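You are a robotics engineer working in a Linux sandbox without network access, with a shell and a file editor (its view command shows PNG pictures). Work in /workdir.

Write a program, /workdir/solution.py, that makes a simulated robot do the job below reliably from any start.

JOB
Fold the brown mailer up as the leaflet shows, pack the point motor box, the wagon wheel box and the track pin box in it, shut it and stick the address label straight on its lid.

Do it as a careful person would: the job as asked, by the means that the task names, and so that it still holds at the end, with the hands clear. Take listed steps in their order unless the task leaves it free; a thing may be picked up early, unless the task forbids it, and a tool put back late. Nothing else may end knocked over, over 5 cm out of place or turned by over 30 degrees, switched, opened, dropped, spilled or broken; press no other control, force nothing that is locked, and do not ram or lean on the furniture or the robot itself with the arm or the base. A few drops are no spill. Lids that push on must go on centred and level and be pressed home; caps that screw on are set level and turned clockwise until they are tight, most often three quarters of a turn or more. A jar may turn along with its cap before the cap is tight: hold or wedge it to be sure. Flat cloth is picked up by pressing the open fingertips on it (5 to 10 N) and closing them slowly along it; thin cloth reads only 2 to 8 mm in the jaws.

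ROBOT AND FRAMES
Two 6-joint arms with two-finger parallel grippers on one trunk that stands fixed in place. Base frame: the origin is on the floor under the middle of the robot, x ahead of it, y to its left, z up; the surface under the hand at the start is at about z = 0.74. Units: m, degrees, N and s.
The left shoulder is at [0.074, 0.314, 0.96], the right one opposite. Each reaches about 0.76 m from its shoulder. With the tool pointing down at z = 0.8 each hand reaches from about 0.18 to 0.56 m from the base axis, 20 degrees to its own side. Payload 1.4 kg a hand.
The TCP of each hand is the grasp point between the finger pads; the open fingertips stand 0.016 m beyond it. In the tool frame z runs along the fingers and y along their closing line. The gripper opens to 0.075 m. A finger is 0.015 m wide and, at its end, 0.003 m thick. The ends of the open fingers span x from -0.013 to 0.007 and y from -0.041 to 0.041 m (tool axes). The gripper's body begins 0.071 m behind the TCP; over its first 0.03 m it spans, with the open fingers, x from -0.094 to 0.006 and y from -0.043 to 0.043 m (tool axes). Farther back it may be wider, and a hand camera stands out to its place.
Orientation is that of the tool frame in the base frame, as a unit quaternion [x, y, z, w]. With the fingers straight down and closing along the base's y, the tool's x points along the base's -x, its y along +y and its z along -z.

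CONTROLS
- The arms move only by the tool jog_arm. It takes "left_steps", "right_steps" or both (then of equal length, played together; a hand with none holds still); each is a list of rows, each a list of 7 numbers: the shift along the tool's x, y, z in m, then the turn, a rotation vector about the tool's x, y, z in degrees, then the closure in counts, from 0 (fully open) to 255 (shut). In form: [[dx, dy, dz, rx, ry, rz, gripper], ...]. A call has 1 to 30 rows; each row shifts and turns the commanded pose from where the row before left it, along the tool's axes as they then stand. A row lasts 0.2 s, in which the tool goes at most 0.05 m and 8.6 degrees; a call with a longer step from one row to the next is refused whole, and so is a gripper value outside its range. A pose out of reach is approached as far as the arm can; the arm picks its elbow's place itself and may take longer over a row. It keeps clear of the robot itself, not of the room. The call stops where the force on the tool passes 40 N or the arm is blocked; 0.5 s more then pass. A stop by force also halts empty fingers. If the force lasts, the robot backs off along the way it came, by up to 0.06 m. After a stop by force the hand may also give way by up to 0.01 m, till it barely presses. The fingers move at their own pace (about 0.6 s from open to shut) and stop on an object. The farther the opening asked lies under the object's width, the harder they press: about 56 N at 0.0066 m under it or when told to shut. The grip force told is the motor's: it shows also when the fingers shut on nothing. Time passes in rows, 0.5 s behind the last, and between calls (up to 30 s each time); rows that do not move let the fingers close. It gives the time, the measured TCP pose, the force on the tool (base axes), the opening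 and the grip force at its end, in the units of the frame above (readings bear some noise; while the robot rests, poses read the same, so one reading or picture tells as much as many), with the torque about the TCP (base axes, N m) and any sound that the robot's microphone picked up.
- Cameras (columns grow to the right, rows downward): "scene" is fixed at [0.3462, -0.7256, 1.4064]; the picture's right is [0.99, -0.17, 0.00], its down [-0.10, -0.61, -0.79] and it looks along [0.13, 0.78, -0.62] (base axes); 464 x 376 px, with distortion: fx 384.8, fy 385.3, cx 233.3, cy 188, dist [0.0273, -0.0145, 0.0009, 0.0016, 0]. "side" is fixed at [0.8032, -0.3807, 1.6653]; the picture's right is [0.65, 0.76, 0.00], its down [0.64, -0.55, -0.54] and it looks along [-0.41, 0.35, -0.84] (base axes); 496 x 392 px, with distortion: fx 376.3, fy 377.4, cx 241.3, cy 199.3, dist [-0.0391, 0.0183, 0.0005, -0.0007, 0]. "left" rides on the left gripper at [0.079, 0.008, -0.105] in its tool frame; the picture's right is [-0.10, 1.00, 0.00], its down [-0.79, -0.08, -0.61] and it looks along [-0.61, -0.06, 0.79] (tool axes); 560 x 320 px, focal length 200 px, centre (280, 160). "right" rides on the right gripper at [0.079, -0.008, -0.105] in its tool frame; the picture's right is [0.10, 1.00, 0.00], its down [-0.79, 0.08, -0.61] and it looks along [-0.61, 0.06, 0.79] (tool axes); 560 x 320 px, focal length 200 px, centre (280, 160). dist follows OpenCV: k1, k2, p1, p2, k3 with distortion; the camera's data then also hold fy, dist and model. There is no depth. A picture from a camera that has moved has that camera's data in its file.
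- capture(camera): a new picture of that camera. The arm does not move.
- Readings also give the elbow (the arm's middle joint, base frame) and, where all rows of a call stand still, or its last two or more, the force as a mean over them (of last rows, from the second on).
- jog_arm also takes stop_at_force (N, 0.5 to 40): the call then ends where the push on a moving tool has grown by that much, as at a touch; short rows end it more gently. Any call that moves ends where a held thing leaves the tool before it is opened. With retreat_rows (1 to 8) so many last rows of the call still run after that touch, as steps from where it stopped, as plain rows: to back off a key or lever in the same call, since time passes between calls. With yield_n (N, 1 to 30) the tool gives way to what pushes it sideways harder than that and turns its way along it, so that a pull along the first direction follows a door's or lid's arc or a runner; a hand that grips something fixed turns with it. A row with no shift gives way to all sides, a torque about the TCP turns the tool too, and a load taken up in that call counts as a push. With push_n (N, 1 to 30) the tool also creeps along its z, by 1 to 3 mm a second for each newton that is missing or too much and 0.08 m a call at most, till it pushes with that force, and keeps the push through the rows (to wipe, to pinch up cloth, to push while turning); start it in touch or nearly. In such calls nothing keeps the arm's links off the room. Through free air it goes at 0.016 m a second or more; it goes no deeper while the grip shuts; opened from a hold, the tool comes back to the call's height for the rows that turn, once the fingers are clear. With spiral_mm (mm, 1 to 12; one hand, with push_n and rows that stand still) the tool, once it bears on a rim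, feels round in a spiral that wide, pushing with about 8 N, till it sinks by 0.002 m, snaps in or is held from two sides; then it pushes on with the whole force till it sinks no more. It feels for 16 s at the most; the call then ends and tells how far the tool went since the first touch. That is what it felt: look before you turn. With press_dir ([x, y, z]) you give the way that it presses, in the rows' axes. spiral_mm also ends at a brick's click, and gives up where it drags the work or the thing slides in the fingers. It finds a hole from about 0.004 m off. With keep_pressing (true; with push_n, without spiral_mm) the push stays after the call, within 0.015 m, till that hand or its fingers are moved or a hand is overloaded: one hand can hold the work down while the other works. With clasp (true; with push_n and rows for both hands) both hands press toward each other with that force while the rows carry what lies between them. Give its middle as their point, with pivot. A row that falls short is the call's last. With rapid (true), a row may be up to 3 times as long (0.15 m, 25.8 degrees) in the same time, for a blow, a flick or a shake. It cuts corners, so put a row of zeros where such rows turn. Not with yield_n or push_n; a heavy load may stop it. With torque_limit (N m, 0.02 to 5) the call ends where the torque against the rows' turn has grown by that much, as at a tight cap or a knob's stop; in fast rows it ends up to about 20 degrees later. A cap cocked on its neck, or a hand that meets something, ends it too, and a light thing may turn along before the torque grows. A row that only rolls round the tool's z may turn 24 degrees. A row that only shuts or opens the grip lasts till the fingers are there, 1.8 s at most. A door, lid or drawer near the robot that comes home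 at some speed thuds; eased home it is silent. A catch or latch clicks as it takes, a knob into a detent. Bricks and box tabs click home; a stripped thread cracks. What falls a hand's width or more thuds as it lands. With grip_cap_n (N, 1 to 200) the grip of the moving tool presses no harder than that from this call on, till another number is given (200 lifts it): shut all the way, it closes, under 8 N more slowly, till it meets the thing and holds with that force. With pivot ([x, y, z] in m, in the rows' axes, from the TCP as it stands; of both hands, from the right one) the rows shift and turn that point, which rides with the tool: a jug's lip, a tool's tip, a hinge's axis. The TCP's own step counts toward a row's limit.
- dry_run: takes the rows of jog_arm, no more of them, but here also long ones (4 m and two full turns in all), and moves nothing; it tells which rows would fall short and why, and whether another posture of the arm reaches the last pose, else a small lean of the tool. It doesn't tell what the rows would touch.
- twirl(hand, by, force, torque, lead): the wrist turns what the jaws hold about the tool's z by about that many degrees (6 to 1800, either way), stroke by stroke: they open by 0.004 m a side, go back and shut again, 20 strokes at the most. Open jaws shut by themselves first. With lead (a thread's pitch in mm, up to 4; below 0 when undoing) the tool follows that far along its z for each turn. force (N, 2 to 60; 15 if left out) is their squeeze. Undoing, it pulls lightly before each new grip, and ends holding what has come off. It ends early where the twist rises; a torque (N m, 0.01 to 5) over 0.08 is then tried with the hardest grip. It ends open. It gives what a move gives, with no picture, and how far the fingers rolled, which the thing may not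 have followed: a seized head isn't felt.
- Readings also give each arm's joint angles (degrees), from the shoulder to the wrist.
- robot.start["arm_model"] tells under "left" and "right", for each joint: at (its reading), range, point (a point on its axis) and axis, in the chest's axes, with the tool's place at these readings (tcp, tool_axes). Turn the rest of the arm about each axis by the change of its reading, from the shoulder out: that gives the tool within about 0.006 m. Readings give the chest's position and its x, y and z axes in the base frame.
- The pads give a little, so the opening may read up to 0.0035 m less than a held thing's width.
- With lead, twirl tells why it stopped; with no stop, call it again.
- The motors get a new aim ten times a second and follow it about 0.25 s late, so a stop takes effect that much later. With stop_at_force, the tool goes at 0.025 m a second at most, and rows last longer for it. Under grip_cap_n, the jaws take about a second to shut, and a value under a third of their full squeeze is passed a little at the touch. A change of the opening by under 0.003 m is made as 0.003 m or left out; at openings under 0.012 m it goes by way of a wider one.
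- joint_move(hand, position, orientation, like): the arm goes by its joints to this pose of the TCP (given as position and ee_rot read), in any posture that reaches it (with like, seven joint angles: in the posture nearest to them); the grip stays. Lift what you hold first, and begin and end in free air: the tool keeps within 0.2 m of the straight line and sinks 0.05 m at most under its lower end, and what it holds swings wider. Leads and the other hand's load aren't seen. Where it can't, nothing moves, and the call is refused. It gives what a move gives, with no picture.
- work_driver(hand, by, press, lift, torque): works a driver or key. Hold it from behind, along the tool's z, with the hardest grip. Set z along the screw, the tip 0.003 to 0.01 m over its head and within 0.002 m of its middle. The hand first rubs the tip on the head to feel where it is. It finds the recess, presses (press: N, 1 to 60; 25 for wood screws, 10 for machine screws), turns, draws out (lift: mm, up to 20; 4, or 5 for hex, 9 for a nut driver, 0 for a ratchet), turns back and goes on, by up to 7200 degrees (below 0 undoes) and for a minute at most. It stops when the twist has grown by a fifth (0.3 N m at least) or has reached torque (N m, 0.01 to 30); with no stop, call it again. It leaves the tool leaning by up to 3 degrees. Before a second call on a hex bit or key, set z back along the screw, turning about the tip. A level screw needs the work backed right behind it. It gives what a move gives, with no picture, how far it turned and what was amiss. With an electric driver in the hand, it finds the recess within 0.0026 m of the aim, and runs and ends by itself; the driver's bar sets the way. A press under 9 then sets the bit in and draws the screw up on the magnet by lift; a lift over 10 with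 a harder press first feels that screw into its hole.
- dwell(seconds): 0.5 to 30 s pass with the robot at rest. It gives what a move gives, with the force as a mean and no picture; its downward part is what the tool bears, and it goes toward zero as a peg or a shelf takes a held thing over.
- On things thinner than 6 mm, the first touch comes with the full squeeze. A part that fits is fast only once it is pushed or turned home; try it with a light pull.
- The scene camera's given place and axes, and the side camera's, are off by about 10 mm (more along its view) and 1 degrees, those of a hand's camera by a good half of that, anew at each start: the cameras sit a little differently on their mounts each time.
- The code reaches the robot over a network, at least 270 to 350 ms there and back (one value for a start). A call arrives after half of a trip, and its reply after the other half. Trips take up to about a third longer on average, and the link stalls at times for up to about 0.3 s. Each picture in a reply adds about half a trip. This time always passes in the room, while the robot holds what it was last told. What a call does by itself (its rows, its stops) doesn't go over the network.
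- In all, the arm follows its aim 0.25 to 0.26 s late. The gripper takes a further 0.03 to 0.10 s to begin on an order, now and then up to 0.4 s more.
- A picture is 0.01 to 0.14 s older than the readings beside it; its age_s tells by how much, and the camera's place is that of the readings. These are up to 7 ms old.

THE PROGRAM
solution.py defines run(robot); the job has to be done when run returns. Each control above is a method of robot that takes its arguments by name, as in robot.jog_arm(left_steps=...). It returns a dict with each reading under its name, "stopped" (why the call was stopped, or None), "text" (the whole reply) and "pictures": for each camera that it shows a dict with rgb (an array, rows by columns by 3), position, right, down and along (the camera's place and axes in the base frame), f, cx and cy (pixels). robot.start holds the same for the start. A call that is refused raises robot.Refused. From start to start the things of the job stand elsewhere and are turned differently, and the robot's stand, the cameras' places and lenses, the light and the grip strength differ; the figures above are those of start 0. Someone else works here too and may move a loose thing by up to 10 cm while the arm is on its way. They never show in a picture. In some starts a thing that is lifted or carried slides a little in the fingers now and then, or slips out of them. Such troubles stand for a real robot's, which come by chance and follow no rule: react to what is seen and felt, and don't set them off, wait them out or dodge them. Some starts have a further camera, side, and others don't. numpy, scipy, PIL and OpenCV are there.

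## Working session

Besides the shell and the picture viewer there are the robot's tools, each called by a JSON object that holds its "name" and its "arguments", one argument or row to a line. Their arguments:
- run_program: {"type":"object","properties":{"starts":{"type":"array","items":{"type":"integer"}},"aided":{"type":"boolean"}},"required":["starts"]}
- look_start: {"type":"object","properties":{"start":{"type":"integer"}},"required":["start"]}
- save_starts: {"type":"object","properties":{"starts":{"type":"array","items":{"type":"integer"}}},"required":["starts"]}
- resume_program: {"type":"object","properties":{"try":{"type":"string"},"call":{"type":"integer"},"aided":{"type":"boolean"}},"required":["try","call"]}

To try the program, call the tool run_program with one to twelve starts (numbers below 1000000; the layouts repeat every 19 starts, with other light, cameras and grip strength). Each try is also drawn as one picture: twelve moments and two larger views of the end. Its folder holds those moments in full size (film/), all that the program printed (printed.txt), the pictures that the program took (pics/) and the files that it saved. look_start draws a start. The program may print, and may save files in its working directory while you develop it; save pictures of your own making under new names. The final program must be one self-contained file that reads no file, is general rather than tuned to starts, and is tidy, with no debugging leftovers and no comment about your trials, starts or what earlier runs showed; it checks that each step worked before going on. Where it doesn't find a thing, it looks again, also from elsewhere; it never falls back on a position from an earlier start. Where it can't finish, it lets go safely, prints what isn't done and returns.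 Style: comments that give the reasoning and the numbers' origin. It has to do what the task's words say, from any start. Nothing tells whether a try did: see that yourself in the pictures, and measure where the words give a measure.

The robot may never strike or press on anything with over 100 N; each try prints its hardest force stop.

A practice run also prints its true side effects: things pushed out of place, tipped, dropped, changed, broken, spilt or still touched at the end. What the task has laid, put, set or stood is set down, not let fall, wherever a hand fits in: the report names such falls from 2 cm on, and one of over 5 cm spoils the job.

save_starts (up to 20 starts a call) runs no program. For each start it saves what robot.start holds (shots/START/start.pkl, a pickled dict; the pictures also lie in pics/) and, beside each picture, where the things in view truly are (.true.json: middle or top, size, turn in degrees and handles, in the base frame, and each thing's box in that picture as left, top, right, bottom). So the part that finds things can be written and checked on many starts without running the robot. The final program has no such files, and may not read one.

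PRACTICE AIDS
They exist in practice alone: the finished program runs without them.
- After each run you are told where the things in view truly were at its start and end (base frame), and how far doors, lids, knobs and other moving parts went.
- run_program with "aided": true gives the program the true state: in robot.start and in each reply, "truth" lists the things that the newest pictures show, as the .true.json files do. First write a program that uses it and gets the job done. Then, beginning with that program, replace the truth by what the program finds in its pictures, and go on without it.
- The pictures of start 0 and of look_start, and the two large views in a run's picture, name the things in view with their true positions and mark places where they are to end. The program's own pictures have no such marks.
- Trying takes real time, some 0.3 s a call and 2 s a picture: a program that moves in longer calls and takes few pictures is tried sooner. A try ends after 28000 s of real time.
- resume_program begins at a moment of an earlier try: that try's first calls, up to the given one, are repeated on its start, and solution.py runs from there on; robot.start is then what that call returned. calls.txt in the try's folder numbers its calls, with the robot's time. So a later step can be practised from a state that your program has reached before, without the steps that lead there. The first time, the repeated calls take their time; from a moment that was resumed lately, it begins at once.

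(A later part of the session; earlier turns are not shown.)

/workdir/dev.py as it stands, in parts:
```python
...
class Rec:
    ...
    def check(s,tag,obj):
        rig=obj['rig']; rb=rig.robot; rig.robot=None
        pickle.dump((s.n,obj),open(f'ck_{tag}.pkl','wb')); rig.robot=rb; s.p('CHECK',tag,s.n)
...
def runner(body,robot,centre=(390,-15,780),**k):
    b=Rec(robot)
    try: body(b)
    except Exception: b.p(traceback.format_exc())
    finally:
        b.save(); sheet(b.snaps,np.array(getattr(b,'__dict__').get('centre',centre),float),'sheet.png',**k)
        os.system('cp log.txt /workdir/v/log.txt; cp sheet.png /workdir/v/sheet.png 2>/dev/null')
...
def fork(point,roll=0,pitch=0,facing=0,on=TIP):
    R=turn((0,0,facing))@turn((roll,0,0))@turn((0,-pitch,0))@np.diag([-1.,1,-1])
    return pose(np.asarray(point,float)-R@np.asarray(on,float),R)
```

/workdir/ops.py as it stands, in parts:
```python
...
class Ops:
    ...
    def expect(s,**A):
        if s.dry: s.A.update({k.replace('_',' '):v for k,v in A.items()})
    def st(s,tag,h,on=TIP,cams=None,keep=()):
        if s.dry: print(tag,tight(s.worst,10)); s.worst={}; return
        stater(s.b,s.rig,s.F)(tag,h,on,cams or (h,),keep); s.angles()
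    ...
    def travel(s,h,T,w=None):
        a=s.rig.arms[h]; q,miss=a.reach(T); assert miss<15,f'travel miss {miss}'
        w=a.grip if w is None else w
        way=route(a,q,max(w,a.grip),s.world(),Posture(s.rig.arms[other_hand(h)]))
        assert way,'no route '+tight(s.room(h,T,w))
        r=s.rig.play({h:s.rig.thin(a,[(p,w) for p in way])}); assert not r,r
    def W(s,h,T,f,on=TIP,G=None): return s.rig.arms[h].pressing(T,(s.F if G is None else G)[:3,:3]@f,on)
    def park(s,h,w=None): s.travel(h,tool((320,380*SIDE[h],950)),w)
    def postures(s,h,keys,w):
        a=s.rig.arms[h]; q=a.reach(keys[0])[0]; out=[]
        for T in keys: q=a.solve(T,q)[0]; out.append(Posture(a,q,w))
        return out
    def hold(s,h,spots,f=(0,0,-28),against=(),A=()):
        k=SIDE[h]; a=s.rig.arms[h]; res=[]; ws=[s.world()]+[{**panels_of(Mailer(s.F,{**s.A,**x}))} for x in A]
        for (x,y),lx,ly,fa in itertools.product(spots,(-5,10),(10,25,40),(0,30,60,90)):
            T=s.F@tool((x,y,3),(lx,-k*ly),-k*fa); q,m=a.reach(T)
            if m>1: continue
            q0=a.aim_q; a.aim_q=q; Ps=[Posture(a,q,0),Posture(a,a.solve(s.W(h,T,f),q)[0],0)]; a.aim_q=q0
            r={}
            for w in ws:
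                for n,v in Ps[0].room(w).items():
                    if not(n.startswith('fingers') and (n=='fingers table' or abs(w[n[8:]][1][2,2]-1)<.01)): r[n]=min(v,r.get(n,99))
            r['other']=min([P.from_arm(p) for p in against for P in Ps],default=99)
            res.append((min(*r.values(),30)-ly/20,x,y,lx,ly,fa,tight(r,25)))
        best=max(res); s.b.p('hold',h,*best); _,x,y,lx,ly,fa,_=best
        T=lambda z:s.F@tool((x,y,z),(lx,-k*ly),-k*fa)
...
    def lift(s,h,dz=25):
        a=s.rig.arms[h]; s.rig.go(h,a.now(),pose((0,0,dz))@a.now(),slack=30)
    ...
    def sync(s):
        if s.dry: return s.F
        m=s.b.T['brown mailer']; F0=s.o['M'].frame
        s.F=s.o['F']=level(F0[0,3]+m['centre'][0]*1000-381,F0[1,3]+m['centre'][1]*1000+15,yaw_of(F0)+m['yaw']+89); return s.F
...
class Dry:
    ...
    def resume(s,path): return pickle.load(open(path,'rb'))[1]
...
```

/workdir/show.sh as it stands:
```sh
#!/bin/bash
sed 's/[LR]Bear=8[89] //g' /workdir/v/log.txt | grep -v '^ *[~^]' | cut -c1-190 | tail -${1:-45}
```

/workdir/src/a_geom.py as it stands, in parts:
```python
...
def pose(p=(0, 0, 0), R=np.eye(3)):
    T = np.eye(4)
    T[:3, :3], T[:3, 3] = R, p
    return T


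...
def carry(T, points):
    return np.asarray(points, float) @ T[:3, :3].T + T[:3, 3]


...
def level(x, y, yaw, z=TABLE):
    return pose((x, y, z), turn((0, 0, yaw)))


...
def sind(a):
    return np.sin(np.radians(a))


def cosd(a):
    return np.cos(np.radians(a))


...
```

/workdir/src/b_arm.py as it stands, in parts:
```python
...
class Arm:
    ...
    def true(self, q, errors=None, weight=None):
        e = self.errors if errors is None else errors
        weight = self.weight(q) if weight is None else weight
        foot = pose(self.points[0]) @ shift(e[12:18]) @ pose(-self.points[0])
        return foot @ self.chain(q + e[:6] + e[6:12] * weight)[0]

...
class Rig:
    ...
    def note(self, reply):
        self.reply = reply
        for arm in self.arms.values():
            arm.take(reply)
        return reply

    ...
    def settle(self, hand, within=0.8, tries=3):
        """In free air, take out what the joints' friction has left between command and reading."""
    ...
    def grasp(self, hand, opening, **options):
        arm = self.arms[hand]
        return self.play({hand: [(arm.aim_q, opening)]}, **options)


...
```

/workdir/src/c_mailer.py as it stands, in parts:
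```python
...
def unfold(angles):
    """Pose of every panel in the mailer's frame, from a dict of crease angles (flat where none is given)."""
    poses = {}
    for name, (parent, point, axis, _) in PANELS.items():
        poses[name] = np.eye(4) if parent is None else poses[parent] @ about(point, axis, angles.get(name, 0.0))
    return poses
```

{"name": "resume_program", "arguments": {
  "try": "041_start0",
  "call": 203,
  "aided": true
}}

```text
start 0: the program ran to its end; ended at 380 s after 32 calls; force stops 0; side effects: parcel right side is still touched; picture: runs/046_start0/film.png
truly, at the start (base frame, m): brown mailer middle [0.381, -0.015, 0.741], turned -89.0 degrees; point motor box middle [0.573, 0.393, 0.754], turned -5.0 degrees; brown mailer inside top [0.385, -0.015, 0.743], turned -89.0 degrees; wagon wheel box middle [0.565, 0.311, 0.754], turned -5.0 degrees; track pin box middle [0.557, 0.229, 0.754], turned -5.0 degrees; address label middle [0.507, -0.368, 0.815], turned -97.0 degrees; brown mailer right front ear middle [0.291, -0.131, 0.741], turned to -0.0 degrees (shut 90.0, open 0.0); brown mailer front wall middle [0.288, -0.016, 0.741], turned to 0.0 degrees (shut 90.0, open 0.0); brown mailer right outer wall middle [0.382, -0.145, 0.741], turned to -0.0 degrees (shut 90.0, open 0.0); brown mailer right wall top middle [0.383, -0.185, 0.741], turned to 0.0 degrees (shut 90.0, open 0.0); brown mailer right inner wall middle [0.383, -0.224, 0.741], turned to 0.0 degrees (shut 90.0, open 0.0); brown mailer right back ear middle [0.474, -0.13, 0.741], turned to 0.0 degrees (shut 90.0, open 0.0); brown mailer back wall middle [0.474, -0.014, 0.741], turned to -0.0 degrees (shut 90.0, open 0.0); brown mailer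 left front ear middle [0.288, 0.099, 0.741], turned to -0.0 degrees (shut 90.0, open 0.0); brown mailer left outer wall middle [0.38, 0.115, 0.741], turned to -0.0 degrees (shut 90.0, open 0.0); brown mailer left back ear middle [0.472, 0.101, 0.741], turned to 0.0 degrees (shut 90.0, open 0.0)
truly, at the end (base frame, m): brown mailer middle [0.448, -0.008, 0.742], turned -97.0 degrees; point motor box middle [0.573, 0.393, 0.754], turned -5.0 degrees; brown mailer inside top [0.452, -0.008, 0.743], turned -97.0 degrees; wagon wheel box middle [0.565, 0.311, 0.754], turned -5.0 degrees; track pin box middle [0.569, 0.231, 0.754], turned 2.0 degrees; address label middle [0.507, -0.368, 0.815], turned -97.0 degrees; brown mailer right wall top middle [0.427, -0.177, 0.741], turned to 1.8 degrees (shut 90.0, open 0.0); brown mailer right inner wall middle [0.423, -0.215, 0.743], turned to 0.0 degrees (shut 90.0, open 0.0); brown mailer right outer wall middle [0.432, -0.137, 0.741], turned to 0.1 degrees (shut 90.0, open 0.0); brown mailer right back ear middle [0.528, -0.109, 0.767], turned to 88.6 degrees (shut 90.0, open 0.0); brown mailer front wall middle [0.356, 0.003, 0.747], turned to 8.4 degrees (shut 90.0, open 0.0); brown mailer right front ear middle [0.344, -0.111, 0.747], turned to 1.2 degrees (shut 90.0, open 0.0); brown mailer right lid wing middle [0.617, -0.139, 0.745], turned to 1.2 degrees (shut 90.0, open 0.0); brown mailer left front ear middle [0.371, 0.117, 0.748], turned to 0.0 degrees (shut 90.0, open 0.0); brown mailer back wall middle [0.54, -0.019, 0.742], turned to 0.8 degrees (shut 90.0, open 0.0); brown mailer left outer wall middle [0.464, 0.121, 0.744], turned to 1.4 degrees (shut 90.0, open 0.0)
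truly, parts that move: brown mailer right front ear turns from 90 (shut) to 0 (open) degrees: -0 at the start, -0 to 1.2 on the way, 1.2 at the end; brown mailer front wall turns from 90 (shut) to 0 (open) degrees: 0 at the start, 0 to 25.4 on the way, 8.4 at the end; brown mailer right outer wall turns from 90 (shut) to 0 (open) degrees: -0 at the start, -0.1 to 0.1 on the way, 0.1 at the end; brown mailer right wall top turns from 90 (shut) to 0 (open) degrees: 0 at the start, 0 to 1.8 on the way, 1.8 at the end; brown mailer right inner wall turns from 90 (shut) to 0 (open) degrees: 0 at the start, 0 to 0 on the way, 0 at the end; brown mailer right back ear turns from 90 (shut) to 0 (open) degrees: 0 at the start, 0 to 88.6 on the way, 88.6 at the end; brown mailer back wall turns from 90 (shut) to 0 (open) degrees: -0 at the start, -0.1 to 0.8 on the way, 0.8 at the end; brown mailer left front ear turns from 90 (shut) to 0 (open) degrees: -0 at the start, -0 to -0 on the way, 0 at the end
```

```bash
/workdir/show.sh
```

```text
[206] s [-112.4  -14.3   15.4] [-0.5  1.  -0.5] w50 M=[422, -15, 742],1,t0
[218] off [-98.4  21.9  35.3] [ 0.6 -0.8 -0.4] w74 Fwall=9 M=[425, -15, 742],1,t0
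hold right 23.6 30 -160 -5 40 0 
[229] fold [-1.1 20.3 29.7] [-1.3  0.6  0.3] w50 Fwall=8 RFear=1 LOwall=1 RWtop=2 M=[448, -8, 742],-7,t0
[232]   off [-69.4  17.9 120.4] [ 0.5 -0.5 -1.4] w50 Fwall=8 RFear=1 LOwall=1 RWtop=2 RLwing=1 M=[448, -8, 742],-7,t0
[235] front [-46.4  18.1 130. ] [ 0.5 -0.5 -1.4] w50 Fwall=8 RFear=1 LOwall=1 RWtop=2 RLwing=1 M=[448, -8, 742],-7,t0
CHECK front 235
Traceback (most recent call last):
  File "/workdir/dev.py", line 55, in runner
    try: body(b)
  File "solution.py", line 11, in body
    aw=s.A['front']; assert aw>60
AssertionError
```

```bash
cd /workdir && cat >> ops.py <<'EOF'
def fold_path(G,k,r,a0,top,w,l0,l1,pitch):
    """poses of the hand whose outer pad carries the flap from a0 to top"""
    d=np.clip((r*sind(a0)-1)/cosd(l0),6,14)
    def B(a,out=0):
        l=np.interp(a,(90-l0,max(top,100)),(l0,l1)); p=np.interp(a,(30,max(top,100)),pitch); flat=a>90-l0
        u=(r-np.interp(a,(90-l0,110-l0),(d,max(d,13))) if flat else r)+out
        return G@fork((0,k*(u*cosd(a)+1.5*sind(a)),2.7+u*sind(a)-1.5*cosd(a)),-k*l,p,0,(3,k*w/2,16 if flat else 16-d))
    return B,d
def fold(s,h,G,k,r,a0,top=170,w=50,wait=1,f=2,l0=35,l1=0,pitch=(0,0),verbose=()):
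    rig=s.rig; ON=np.array([3,w/2*k,16.]); B,d=fold_path(G,k,r,a0,top,w,l0,l1,pitch)
    a0=max(a0,np.degrees((d*cosd(l0)+.5)/r))
    C=lambda a,f=f:s.W(h,B(a),(0,-k*(sind(a)*f+cosd(a)*(a<60)),cosd(a)*f),ON,G)
    o=lambda y,z:pose(G[:3,:3]@(0,k*y,z))@B(a0)
    s.travel(h,o(14,12),w); rig.settle(h); rig.go(h,o(10,0),o(0,0),on=ON,speed=50)
    at=a0
    for t in (*verbose,top):
        rig.go(h,*[C(a) for a in np.linspace(at,t,2+int((t-at)/14))[1:]],on=ON,speed=60); at=t
        if t==top: rig.note(s.b.dwell(seconds=wait))
        s.st(f'fold{t}',h,ON)
    rig.go(h,*[C(a,0) for a in np.linspace(top,.6*top-22,5)],on=ON,speed=80); T=rig.arms[h].true(rig.arms[h].aim_q)
    rig.go(h,pose(G[:3,:3]@(0,k*5,40))@T,slack=20); s.st('  off',h,ON)
Ops.fold=fold
def ear_grip(s,h,back,pitch,at=(104,36),ear=90):
    k=SIDE[h]; U=unfold({'back':back,h+' back ear':ear})[h+' back ear']
    return s.F@fork(carry(U,(at[0],k*(90+at[1]),1.5))+(0,0,1.2),0,pitch,0,(3,0,7))
Ops.ear_grip=ear_grip
EOF
cat > solution.py <<'EOF'
import sys; sys.path.insert(0,'/workdir')
from ops import *
def body(b):
    o=b.resume('/workdir/runs/041_start0/ck_held.pkl'); s=Ops(b,o); rig=s.rig; s.lift('right'); s.park('right'); s.park('left'); s.st('s','left',cams=('side',)); F=s.sync()
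    h='right'; pit=lambda a:np.interp(a,(0,90),(5,45)); E=lambda a:s.ear_grip(h,a,pit(a)); ON=np.array([3,0,7.])
    s.hold('left',[(0,30),(-25,30),(-25,0)],(0,0,-22),s.postures(h,[E(a) for a in (0,45,92)],20),[{'back':92}])
    s.travel(h,E(0)@pose((0,0,-35)),25); rig.settle(h); rig.go(h,E(0)); rig.grasp(h,0); s.st('grip',h)
    for t in (30,60,80,92):
        rig.go(h,*[E(a) for a in (t-10,t)],on=ON,speed=40); s.st(f'back{t}',h,ON,cams=(h,'side'),keep=('side',) if t==92 else ())
    rig.go(h,*[E(a) for a in (80,65,50)],on=ON,speed=40); rig.grasp(h,25); rig.go(h,E(50)@pose((0,0,-35))); s.st('free',h); s.expect(back=49)
    s.lift('left'); s.park('right'); s.st('s','left',cams=('side',)); F=s.sync(); b.check('back',o)
    h='left'; s.nip(h,F@level(-56.5,25,-90,0),-1,72.6,top=30); s.expect(front=10); F=s.sync(); assert s.A['front']>4
    G=F@level(-56.5,55,-90,0); s.park(h); args=dict(top=155,w=40,l0=28,l1=0,pitch=(10,25)); B,_=fold_path(G,-1,72.6,s.A['front'],**args)
    s.hold('right',[(40,-30),(40,-55)],(0,0,-26),s.postures(h,[B(a) for a in (60,110,155)],40),[{'front':120},{'front':150}])
    s.fold(h,G,-1,72.6,s.A['front'],f=2.5,verbose=(40,90),**args); s.expect(front=87)
    s.st('front','left',cams=('left','side','scene'),keep=('side','left')); F=s.sync()
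    b.check('front',o)
def run(robot): runner(body,robot,centre=(430,-15,780),size=250)
if __name__=='__main__': body(Dry())
EOF
python3 solution.py | grep -v '^[a-z0-9 ]* $'
```

```text
s right back ear=-1
hold left 8.544605663089655 -25 30 10 25 90 other=10 left back ear=20 fingers left back ear=25
hold right -4.840462803512857 40 -55 -5 10 30 other=-4 fingers lid=-1 fingers right back ear=-1 lid=0 right back ear=2 fingers back=2 right wing=3 back=14 fingers right wing=16 fingers front=20
fold40 right back ear=-12 lid=-5 right wing=-4 back=3
fold90 other arm=-4
fold155 other arm=-8
  off other arm=-7
```

```bash
cd /workdir && sed -i 's/itertools.product(spots,(-5,10),(10,25,40),(0,30,60,90))/itertools.product(spots,(-5,5,15),(5,15,25,40),(0,30,60,90))/' ops.py && sed -i 's/pitch=(10,25)); B/pitch=(10,45)); B/; s/\[(40,-30),(40,-55)\]/[(30,-30),(30,-55)]/' solution.py && sed -i 's/p=np.interp(a,(30,max(top,100)),pitch)/p=np.interp(a,(20,110),pitch)/' ops.py && python3 solution.py | grep -v '^[a-z0-9 ]* $'
```

```text
s right back ear=-1
hold left 11.953387013749577 -25 30 15 25 60 other=13 lid=15 left back ear=16 fingers lid=22 tuck=23 fingers left back ear=23 fingers tuck=23
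hold right 7.141026431892399 30 -30 -5 25 90 other=8 front=12 fingers front=13 right back ear=16 fingers back=17 fingers right back ear=17 right front ear=20 back=23 lid=23 fingers right front ear=24 right wing=24
fold40 right back ear=2
fold90 other arm=9
fold155 other arm=10
  off other arm=9
```

```bash
cd /workdir; ls; cat solution.py; cat show.sh
```

```text
__pycache__
cal0.pkl
dev.py
exp_front.py
fing.py
flat.py
kin.py
lay.py
ops.py
pics
runs
shots
show.sh
solution.py
src
start0
t1.py
t10.py
t11.py
t12.py
t13.py
t14.py
t2.py
t3.py
t4.py
t5.py
t6.py
t7.py
t8.py
t9.py
tools.py
v
import sys; sys.path.insert(0,'/workdir')
from ops import *
def body(b):
    o=b.resume('/workdir/runs/041_start0/ck_held.pkl'); s=Ops(b,o); rig=s.rig; s.lift('right'); s.park('right'); s.park('left'); s.st('s','left',cams=('side',)); F=s.sync()
    h='right'; pit=lambda a:np.interp(a,(0,90),(5,45)); E=lambda a:s.ear_grip(h,a,pit(a)); ON=np.array([3,0,7.])
    s.hold('left',[(0,30),(-25,30),(-25,0)],(0,0,-22),s.postures(h,[E(a) for a in (0,45,92)],20),[{'back':92}])
    s.travel(h,E(0)@pose((0,0,-35)),25); rig.settle(h); rig.go(h,E(0)); rig.grasp(h,0); s.st('grip',h)
    for t in (30,60,80,92):
        rig.go(h,*[E(a) for a in (t-10,t)],on=ON,speed=40); s.st(f'back{t}',h,ON,cams=(h,'side'),keep=('side',) if t==92 else ())
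    rig.go(h,*[E(a) for a in (80,65,50)],on=ON,speed=40); rig.grasp(h,25); rig.go(h,E(50)@pose((0,0,-35))); s.st('free',h); s.expect(back=49)
    s.lift('left'); s.park('right'); s.st('s','left',cams=('side',)); F=s.sync(); b.check('back',o)
    h='left'; s.nip(h,F@level(-56.5,25,-90,0),-1,72.6,top=30); s.expect(front=10); F=s.sync(); assert s.A['front']>4
    G=F@level(-56.5,55,-90,0); s.park(h); args=dict(top=155,w=40,l0=28,l1=0,pitch=(10,45)); B,_=fold_path(G,-1,72.6,s.A['front'],**args)
    s.hold('right',[(30,-30),(30,-55)],(0,0,-26),s.postures(h,[B(a) for a in (60,110,155)],40),[{'front':120},{'front':150}])
    s.fold(h,G,-1,72.6,s.A['front'],f=2.5,verbose=(40,90),**args); s.expect(front=87)
    s.st('front','left',cams=('left','side','scene'),keep=('side','left')); F=s.sync()
    b.check('front',o)
def run(robot): runner(body,robot,centre=(430,-15,780),size=250)
if __name__=='__main__': body(Dry())
#!/bin/bash
sed 's/[LR]Bear=8[89] //g' /workdir/v/log.txt | grep -v '^ *[~^]' | cut -c1-190 | tail -${1:-45}
```

```bash
cd /workdir; cat ops.py; cat dev.py
```

```text
from dev import *
import itertools
TN={'front wall':'front','back wall':'back','lid':'lid','tuck flap':'tuck','tuck':'tuck','lid tuck':'tuck'}
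for _h in HANDS: TN.update({f'{_h} front ear':f'{_h} front ear',f'{_h} back ear':f'{_h} back ear',f'{_h} outer wall':f'{_h} outer',f'{_h} wall top':f'{_h} top',f'{_h} inner wall':f'{_h} inner',f'{_h} lid wing':f'{_h} wing'})
def tight(r,lim=12): return ' '.join(f'{k}={v:.0f}' for k,v in sorted(r.items(),key=lambda x:x[1]) if v<lim)
class Ops:
    def __init__(s,b,o):
        s.b=b; s.o=o; s.rig=o['rig']; s.F=o.get('F',o['M'].frame); s.z0=1.2; s.A=o.setdefault('A',{}); s.things={}
        s.dry=isinstance(b,Dry); s.worst={}
        if s.dry: s.rig.play=s.fake; s.rig.note=lambda r:None
    def fake(s,paths,**k):
        for i in range(max(map(len,paths.values()))):
            for h,p in paths.items():
                a=s.rig.arms[h]; a.q,a.grip=p[min(i,len(p)-1)]; a.aim_q=a.q; a.opening=a.grip; a.command=a.read=a.chain(a.q)[0]; a.force=np.zeros(3)
            for h in paths:
                for n,v in s.room(h).items():
                    if 'fingers' not in n: s.worst[n]=min(v,s.worst.get(n,99))
    def expect(s,**A):
        if s.dry: s.A.update({k.replace('_',' '):v for k,v in A.items()})
    def st(s,tag,h,on=TIP,cams=None,keep=()):
        if s.dry: print(tag,tight(s.worst,10)); s.worst={}; return
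        stater(s.b,s.rig,s.F)(tag,h,on,cams or (h,),keep); s.angles()
    def angles(s):
        for n,t in s.b.T.items():
            if 'now' in t: s.A[TN[n]]=t['now']
    def world(s): return {**panels_of(Mailer(s.F,s.A)),**s.things}
    def room(s,h,T=None,w=None,A=None,q0=None):
        a=s.rig.arms[h]; q,miss=(a.aim_q,0) if T is None else a.reach(T) if q0 is None else a.solve(T,q0)
        r=Posture(a,q,w).room({**panels_of(Mailer(s.F,{**s.A,**(A or {})})),**s.things},Posture(s.rig.arms[other_hand(h)]))
        if miss>1: r['MISS']=-miss
        return r
    def travel(s,h,T,w=None):
        a=s.rig.arms[h]; q,miss=a.reach(T); assert miss<15,f'travel miss {miss}'
        w=a.grip if w is None else w
        way=route(a,q,max(w,a.grip),s.world(),Posture(s.rig.arms[other_hand(h)]))
        assert way,'no route '+tight(s.room(h,T,w))
        r=s.rig.play({h:s.rig.thin(a,[(p,w) for p in way])}); assert not r,r
    def W(s,h,T,f,on=TIP,G=None): return s.rig.arms[h].pressing(T,(s.F if G is None else G)[:3,:3]@f,on)
    def park(s,h,w=None): s.travel(h,tool((320,380*SIDE[h],950)),w)
    def postures(s,h,keys,w):
        a=s.rig.arms[h]; q=a.reach(keys[0])[0]; out=[]
        for T in keys: q=a.solve(T,q)[0]; out.append(Posture(a,q,w))
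        return out
    def hold(s,h,spots,f=(0,0,-28),against=(),A=()):
        k=SIDE[h]; a=s.rig.arms[h]; res=[]; ws=[s.world()]+[{**panels_of(Mailer(s.F,{**s.A,**x}))} for x in A]
        for (x,y),lx,ly,fa in itertools.product(spots,(-5,5,15),(5,15,25,40),(0,30,60,90)):
            T=s.F@tool((x,y,3),(lx,-k*ly),-k*fa); q,m=a.reach(T)
            if m>1: continue
            q0=a.aim_q; a.aim_q=q; Ps=[Posture(a,q,0),Posture(a,a.solve(s.W(h,T,f),q)[0],0)]; a.aim_q=q0
            r={}
            for w in ws:
                for n,v in Ps[0].room(w).items():
                    if not(n.startswith('fingers') and (n=='fingers table' or abs(w[n[8:]][1][2,2]-1)<.01)): r[n]=min(v,r.get(n,99))
            r['other']=min([P.from_arm(p) for p in against for P in Ps],default=99)
            res.append((min(*r.values(),30)-ly/20,x,y,lx,ly,fa,tight(r,25)))
        best=max(res); s.b.p('hold',h,*best); _,x,y,lx,ly,fa,_=best
        T=lambda z:s.F@tool((x,y,z),(lx,-k*ly),-k*fa)
        s.travel(h,T(15),0); s.rig.settle(h); s.rig.go(h,s.W(h,T(4.5),(0,0,-8)),s.W(h,T(4.5),f),speed=30)
    def lift(s,h,dz=25):
        a=s.rig.arms[h]; s.rig.go(h,a.now(),pose((0,0,dz))@a.now(),slack=30)
    def both(s,L,R,speed=60,**k):
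        p={h:s.rig.plan(h,keys,speed) for h,keys in zip(HANDS,(L,R))}; return s.rig.play(p,**k)
    def slide(s,goal,spots=((30,80),(30,-80)),lean=(15,15)):
        rig=s.rig; arms=[rig.arms[h] for h in HANDS]
        T=lambda F,h,z:F@tool((*spots[HANDS.index(h)],z),(lean[0],-SIDE[h]*lean[1]),0)
        for h in HANDS: s.travel(h,T(s.F,h,15),0); rig.settle(h)
        s.both(*[[T(s.F,h,2.5)] for h in HANDS],speed=20)
        for h in HANDS: s.st('down',h)
        z=[carry(inverse(s.F)@a.now(),TIP) for a in arms]; aim=[T(s.F,h,2.5) for h in HANDS]
        want=[carry(goal,p) for p in z]
        for i in range(3):
            miss=[(w-carry(a.now(),TIP))*(1,1,0) for w,a in zip(want,arms)]
            if max(map(np.linalg.norm,miss))<1.5: break
            aim=[pose(m)@t for m,t in zip(miss,aim)]
            s.both(*[[t] for t in aim],speed=50)
        s.both(*[[a.now(),pose((0,0,25))@a.now()] for a in arms]); s.st('up','left',cams=('side',)); s.F=goal; s.sync()
    def peel(s,h,G,k,r,top=40,f=10,w=50,pitch=0,l=10,name=None,slow=False):
        """G: frame on the crease; the flap lies toward k*y"""
        rig=s.rig; ON=np.array([3,w/2*k,16.])
        P=lambda y,z,l=l: G@fork((0,k*y,z),-k*l,pitch,0,ON)
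        W=lambda T,fy,fz: s.W(h,T,(0,k*fy,fz),ON,G)
        s.travel(h,P(r+7,12),w); rig.settle(h)
        rig.go(h,W(P(r+6,1),0,-9),speed=20,on=ON)
        z0=carry(inverse(G)@rig.arms[h].now(),ON)[2]+0.13*rig.arms[h].force[2]
        rig.go(h,W(P(r,z0),-f,-9),speed=30,on=ON)
        A=lambda a,f=f,t=1: W(P(r*cosd(a),z0+r*sind(a),l+a*.15),-f*cosd(a)-t*sind(a),-f*sind(a)+t*cosd(a))
        rig.go(h,A(0,t=0),A(3),speed=10,on=ON); rig.go(h,*[A(a) for a in np.linspace(7,top,4)],speed=25,on=ON); s.st('peel',h,ON)
        if slow: rig.go(h,A(top/2,t=0),A(2,6,0),P(r+10,12),speed=25,on=ON)
        else: rig.go(h,A(top-12,3),P(r+15,r*sind(top-12)+5),speed=40,on=ON)
        s.st('  off',h,ON)
    def fold(s,h,G,k,r,top=170,w=50,wait=1,f=2,r1=None,pitch=(0,0)):
        rig=s.rig; ON=np.array([3,w/2*k,16.]); r1=r1 or r-12
        P=lambda y,z,l,p=pitch[0]: G@fork((0,k*y,z+s.z0),-k*l,p,0,ON)
        def B(a):
            u=np.interp(a,(0,30,60),(r-6,r-10,r1))
            return s.W(h,P(u*cosd(a)+1.5*sind(a),1.5+u*sind(a)-1.5*cosd(a),np.interp(a,(0,60,150),(30,25,0)),np.interp(a,(0,150),pitch)),(0,-k*sind(a)*f,cosd(a)*f),ON,G)
        s.travel(h,P(r+10,15,28),w); rig.go(h,P(r+8,1,28),P(r-6,1,28),on=ON,speed=60)
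        rig.go(h,*[B(a) for a in np.linspace(20,top,11)],on=ON,speed=60); rig.note(s.b.dwell(seconds=wait)); s.st('fold',h,ON)
        rig.go(h,*[B(a) for a in np.linspace(top,.6*top-20,5)],on=ON,speed=80); T=rig.arms[h].true(rig.arms[h].aim_q)
        rig.go(h,pose((0,0,60))@T,slack=20); s.st('  off',h,ON)
    def sync(s):
        if s.dry: return s.F
        m=s.b.T['brown mailer']; F0=s.o['M'].frame
        s.F=s.o['F']=level(F0[0,3]+m['centre'][0]*1000-381,F0[1,3]+m['centre'][1]*1000+15,yaw_of(F0)+m['yaw']+89); return s.F
class Off(Ops):
    def __init__(s,F,A=None):
        s.rig=offline(); s.F=F; s.A=A or {}; s.things={}
    def put(s,h,T,w=0):
        a=s.rig.arms[h]; a.aim_q,m=a.reach(T); a.grip=w; return m
class Dry:
    n=0
    def p(s,*a): print(*a)
    def resume(s,path): return pickle.load(open(path,'rb'))[1]
    def __getattr__(s,n): return lambda *a,**k:None
def nip(s,h,G,k,r,top=26,w=75,N=20,pitch=0,verbose=False,back=.4,zlow=-1,over=1,name=None):
    rig=s.rig; a=rig.arms[h]; OUT=np.array([3,k*w/2,16.]); IN=np.array([3,-k*(w/2+1.5),16.]); l0=np.degrees(3/w); out=[]
    def pr(t):
        if verbose and not s.dry:
            s.b.capture(camera=h); T=inverse(G)@a.now(); ww=a.opening
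            s.b.p('   ',t,'out',carry(T,(3,k*ww/2,16))[1:]*(k,1),'in',carry(T,(3,-k*ww/2,16))[1:]*(k,1),G[:3,:3].T@a.force*(1,k,1),'w',ww,'g',rig.reply.get(h+'_grasp_force'),s.b.truth(s.b.n-1))
    P=lambda u,z,l: G@fork((0,k*u,z),-k*l,pitch,0,OUT)
    s.travel(h,P(r+6,12,6),w); rig.settle(h)
    rig.go(h,P(r+6,zlow,6),P(r-over,zlow,6),speed=20,on=OUT); pr('in')
    T0=P(r-over,1.2,l0); mid=.8*IN+.2*OUT
    rig.go(h,s.W(h,T0,(0,0,-8),OUT*.5+IN*.5),s.W(h,T0,(0,0,-N),mid),speed=25); pr('press')
    for sq in (6,9,12,15):
        rig.grasp(h,w-sq)
        if s.dry or rig.reply[h+'_grasp_force']>4.5: break
    pr('squeeze')
    if not s.dry: out=[f'w{a.opening:.1f}',f"g{rig.reply.get(h+'_grasp_force'):.0f}"]
    c=carry(T0,IN); R=lambda t,n=N:s.W(h,about(c,G[:3,0],k*t)@T0,(0,0,-n),IN)
    rig.go(h,*[R(t) for t in np.linspace(0,top,4)[1:]],speed=25,on=IN,slack=25); pr(top)
    if name and not s.dry: s.b.capture(camera=h); s.angles(); out+=[f'w{a.opening:.1f}',f"g{rig.reply.get(h+'_grasp_force'):.0f}",'>',round(sum(s.A.get(n,0) for n in name))]
    rig.go(h,R(top*back),speed=25,on=IN,slack=25); pr('back')
    rig.grasp(h,min(75,w+4)); T=a.now(); rig.go(h,T,pose(G[:3,1]*k*4+(0,0,6))@T,pose(G[:3,1]*k*6+(0,0,25))@T,speed=40,slack=25)
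    if not name: s.st('off',h)
    return out
Ops.nip=nip
def fold_path(G,k,r,a0,top,w,l0,l1,pitch):
    """poses of the hand whose outer pad carries the flap from a0 to top"""
    d=np.clip((r*sind(a0)-1)/cosd(l0),6,14)
    def B(a,out=0):
        l=np.interp(a,(90-l0,max(top,100)),(l0,l1)); p=np.interp(a,(20,110),pitch); flat=a>90-l0
        u=(r-np.interp(a,(90-l0,110-l0),(d,max(d,13))) if flat else r)+out
        return G@fork((0,k*(u*cosd(a)+1.5*sind(a)),2.7+u*sind(a)-1.5*cosd(a)),-k*l,p,0,(3,k*w/2,16 if flat else 16-d))
    return B,d
def fold(s,h,G,k,r,a0,top=170,w=50,wait=1,f=2,l0=35,l1=0,pitch=(0,0),verbose=()):
    rig=s.rig; ON=np.array([3,w/2*k,16.]); B,d=fold_path(G,k,r,a0,top,w,l0,l1,pitch)
    a0=max(a0,np.degrees((d*cosd(l0)+.5)/r))
    C=lambda a,f=f:s.W(h,B(a),(0,-k*(sind(a)*f+cosd(a)*(a<60)),cosd(a)*f),ON,G)
    o=lambda y,z:pose(G[:3,:3]@(0,k*y,z))@B(a0)
    s.travel(h,o(14,12),w); rig.settle(h); rig.go(h,o(10,0),o(0,0),on=ON,speed=50)
    at=a0
    for t in (*verbose,top):
        rig.go(h,*[C(a) for a in np.linspace(at,t,2+int((t-at)/14))[1:]],on=ON,speed=60); at=t
        if t==top: rig.note(s.b.dwell(seconds=wait))
        s.st(f'fold{t}',h,ON)
    rig.go(h,*[C(a,0) for a in np.linspace(top,.6*top-22,5)],on=ON,speed=80); T=rig.arms[h].true(rig.arms[h].aim_q)
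    rig.go(h,pose(G[:3,:3]@(0,k*5,40))@T,slack=20); s.st('  off',h,ON)
Ops.fold=fold
def ear_grip(s,h,back,pitch,at=(104,36),ear=90):
    k=SIDE[h]; U=unfold({'back':back,h+' back ear':ear})[h+' back ear']
    return s.F@fork(carry(U,(at[0],k*(90+at[1]),1.5))+(0,0,1.2),0,pitch,0,(3,0,7))
Ops.ear_grip=ear_grip
"""dev helpers: loads src/*.py into one namespace, records calls, checkpoints"""
import glob, pickle, time, os, sys, traceback, types
lib=types.ModuleType('lib'); sys.modules['lib']=lib
for _f in sorted(glob.glob('/workdir/src/*.py')): exec(compile(open(_f).read(),_f,'exec'),lib.__dict__)
from lib import *
np.set_printoptions(precision=1,suppress=True,linewidth=170)
class Rec:
    def __init__(s,robot):
        s.r=robot; s.start=robot.start; s.Refused=robot.Refused; s.log=[('start',{},robot.start)]; s.f=open('log.txt','w'); s.n=0; s.T={}; s.snaps=[]
    def __getattr__(s,n):
        if n.startswith('__'): raise AttributeError(n)
        def f(**k):
            r=getattr(s.r,n)(**k); s.log.append((n,k,r)); s.n+=1
            if n=='capture':
                for t in r.get('truth',[]): s.T[t['name'].replace('brown mailer ','')]=dict(t,n=s.n)
            if r.get('stopped'): s.p('   STOP',s.n,r['stopped'][:110])
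            for key in r:
                if 'sound' in key or 'hear' in key or 'reach' in key: s.p('   NOTE',s.n,key[:30],r[key])
            return r
        return f
    def save(s): pickle.dump(s.log,open('log.pkl','wb'))
    def p(s,*a): print(*[round(float(x),1) if isinstance(x,(float,np.floating)) else x for x in a],file=s.f,flush=True)
    def truth(s,since=0):
        short=lambda n:''.join(w[0] for w in n.split()[:-1]).upper()+n.split()[-1]
        out=[f"{short(n)}={t['now']:.0f}" for n,t in s.T.items() if 'now' in t and t['n']>since and abs(t['now'])>0.9]
        m=s.T.get('brown mailer')
        if m and m['n']>since: out.append(f"M={[round(c*1000) for c in m['centre']]},{m['yaw']+90:.0f},t{m['tilt']}")
        return ' '.join(out)
    def snap(s,tag,cams=('scene','side'),keep=None):
        n=s.n
        for c in cams:
            im=s.capture(camera=c)['pictures'][c]
            if keep is None or c in keep: s.snaps.append((tag,c,im))
        s.p(f'[{s.n}]',tag,s.truth(n))
    def check(s,tag,obj):
        rig=obj['rig']; rb=rig.robot; rig.robot=None
        pickle.dump((s.n,obj),open(f'ck_{tag}.pkl','wb')); rig.robot=rb; s.p('CHECK',tag,s.n)
    def resume(s,path):
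        s.n,obj=pickle.load(open(path,'rb')); obj['rig'].robot=s; return obj
def sheet(snaps,centre,path,cols=4,size=300,span=400):
    tiles=[]
    for tag,c,im in snaps:
        v=View(im);rgb=(255*(v.rgb/255.)**0.75).astype(np.uint8)
        if c in('scene','side'):
            u=v.pixels(np.array([centre]))[0];r=span/2*v.f[0]/v.depth(centre);k=size/2/r
            t=cv2.warpAffine(rgb,np.array([[k,0,size/2-k*u[0]],[0,k,size/2-k*u[1]]]),(size,size),flags=cv2.INTER_CUBIC)
        else:
            t=cv2.resize(rgb[::-1,::-1][:,120:440],(size,size),interpolation=cv2.INTER_AREA)
        cv2.putText(t,tag,(3,14),0,0.5,(255,255,0),1);tiles.append(t)
    if not tiles: return
    while len(tiles)%cols: tiles.append(0*tiles[0])
    cv2.imwrite(path,np.vstack([np.hstack(tiles[i:i+cols]) for i in range(0,len(tiles),cols)])[...,::-1])
def runner(body,robot,centre=(390,-15,780),**k):
    b=Rec(robot)
    try: body(b)
    except Exception: b.p(traceback.format_exc())
    finally:
        b.save(); sheet(b.snaps,np.array(getattr(b,'__dict__').get('centre',centre),float),'sheet.png',**k)
        os.system('cp log.txt /workdir/v/log.txt; cp sheet.png /workdir/v/sheet.png 2>/dev/null')
def start_cal(b):
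    o=b.resume('/workdir/runs/005_start0/ck_cal.pkl')
    for a in o['rig'].arms.values(): a.errors[20]-=2
    return o
def stater(b,rig,F):
    def st(tag,h='left',on=TIP,cams=None,keep=()):
        a=rig.arms[h]; n=b.n
        for c in cams or (h,'side','scene'):
            im=b.capture(camera=c)['pictures'][c]
            if c in keep: b.snaps.append((tag,c,im))
        b.p(f'[{b.n}]',tag,carry(inverse(F)@a.now(),on),a.force,f'w{a.opening:.0f}',b.truth(n))
    return st
SHELF=Solid([block((-100,170),(-430,430),(850,880))],25)
def room(arm,q,op,M=None,other=None,things=()):
    """clearances by name; other=(arm,q,op)"""
    T=arm.true(q); fing,body=hand_solids(int(round(op))); c,r=arm.links(q); out={}
    out['table']=min(carry(T,body.points)[:,2].min(),(c[:,2]-r).min())-TABLE
    out['ftable']=carry(T,fing.points)[:,2].min()-TABLE
    sol=[('shelf',SHELF,np.eye(4))]+list(things)
    if M is not None: sol+=[(n,SLABS[n],P) for n,P in zip(PANELS,M.panels())]
    for n,s,P in sol:
        k=8 if n=='shelf' else 0
        out['f:'+n]=clearance(fing,T,s,P); out[n]=min(clearance(body,T,s,P),(s.distance(carry(inverse(P),c[k:]))-r[k:]).min())
    if other:
        a2,q2,op2=other; T2=a2.true(q2); s2=hand_solids(int(round(op2))); c2,r2=a2.links(q2)
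        out['other']=min(*[clearance(a,T,b,T2) for a in (fing,body) for b in s2],(np.linalg.norm(c[:,None]-c2,axis=2)-r[:,None]-r2).min(),
            *[(b.distance(carry(inverse(T2),c))-r).min() for b in s2],*[(b.distance(carry(inverse(T),c2))-r2).min() for b in (fing,body)])
    return out
def report(tag,arm,T,op,M=None,other=None,things=(),lim=12,q0=None):
    q,miss=arm.reach(T) if q0 is None else arm.solve(T,q0)
    r=room(arm,q,op,M,other,things)
    print(tag,f'miss {miss:.0f}' if miss>1 else '',np.round(q).astype(int),' '.join(f'{k}={v:.0f}' for k,v in sorted(r.items(),key=lambda x:x[1]) if v<lim))
    return q
def offline():
    class R: start=pickle.load(open('/workdir/shots/0/start.pkl','rb'))
    return Rig(R)
def fork(point,roll=0,pitch=0,facing=0,on=TIP):
    R=turn((0,0,facing))@turn((roll,0,0))@turn((0,-pitch,0))@np.diag([-1.,1,-1])
    return pose(np.asarray(point,float)-R@np.asarray(on,float),R)
```

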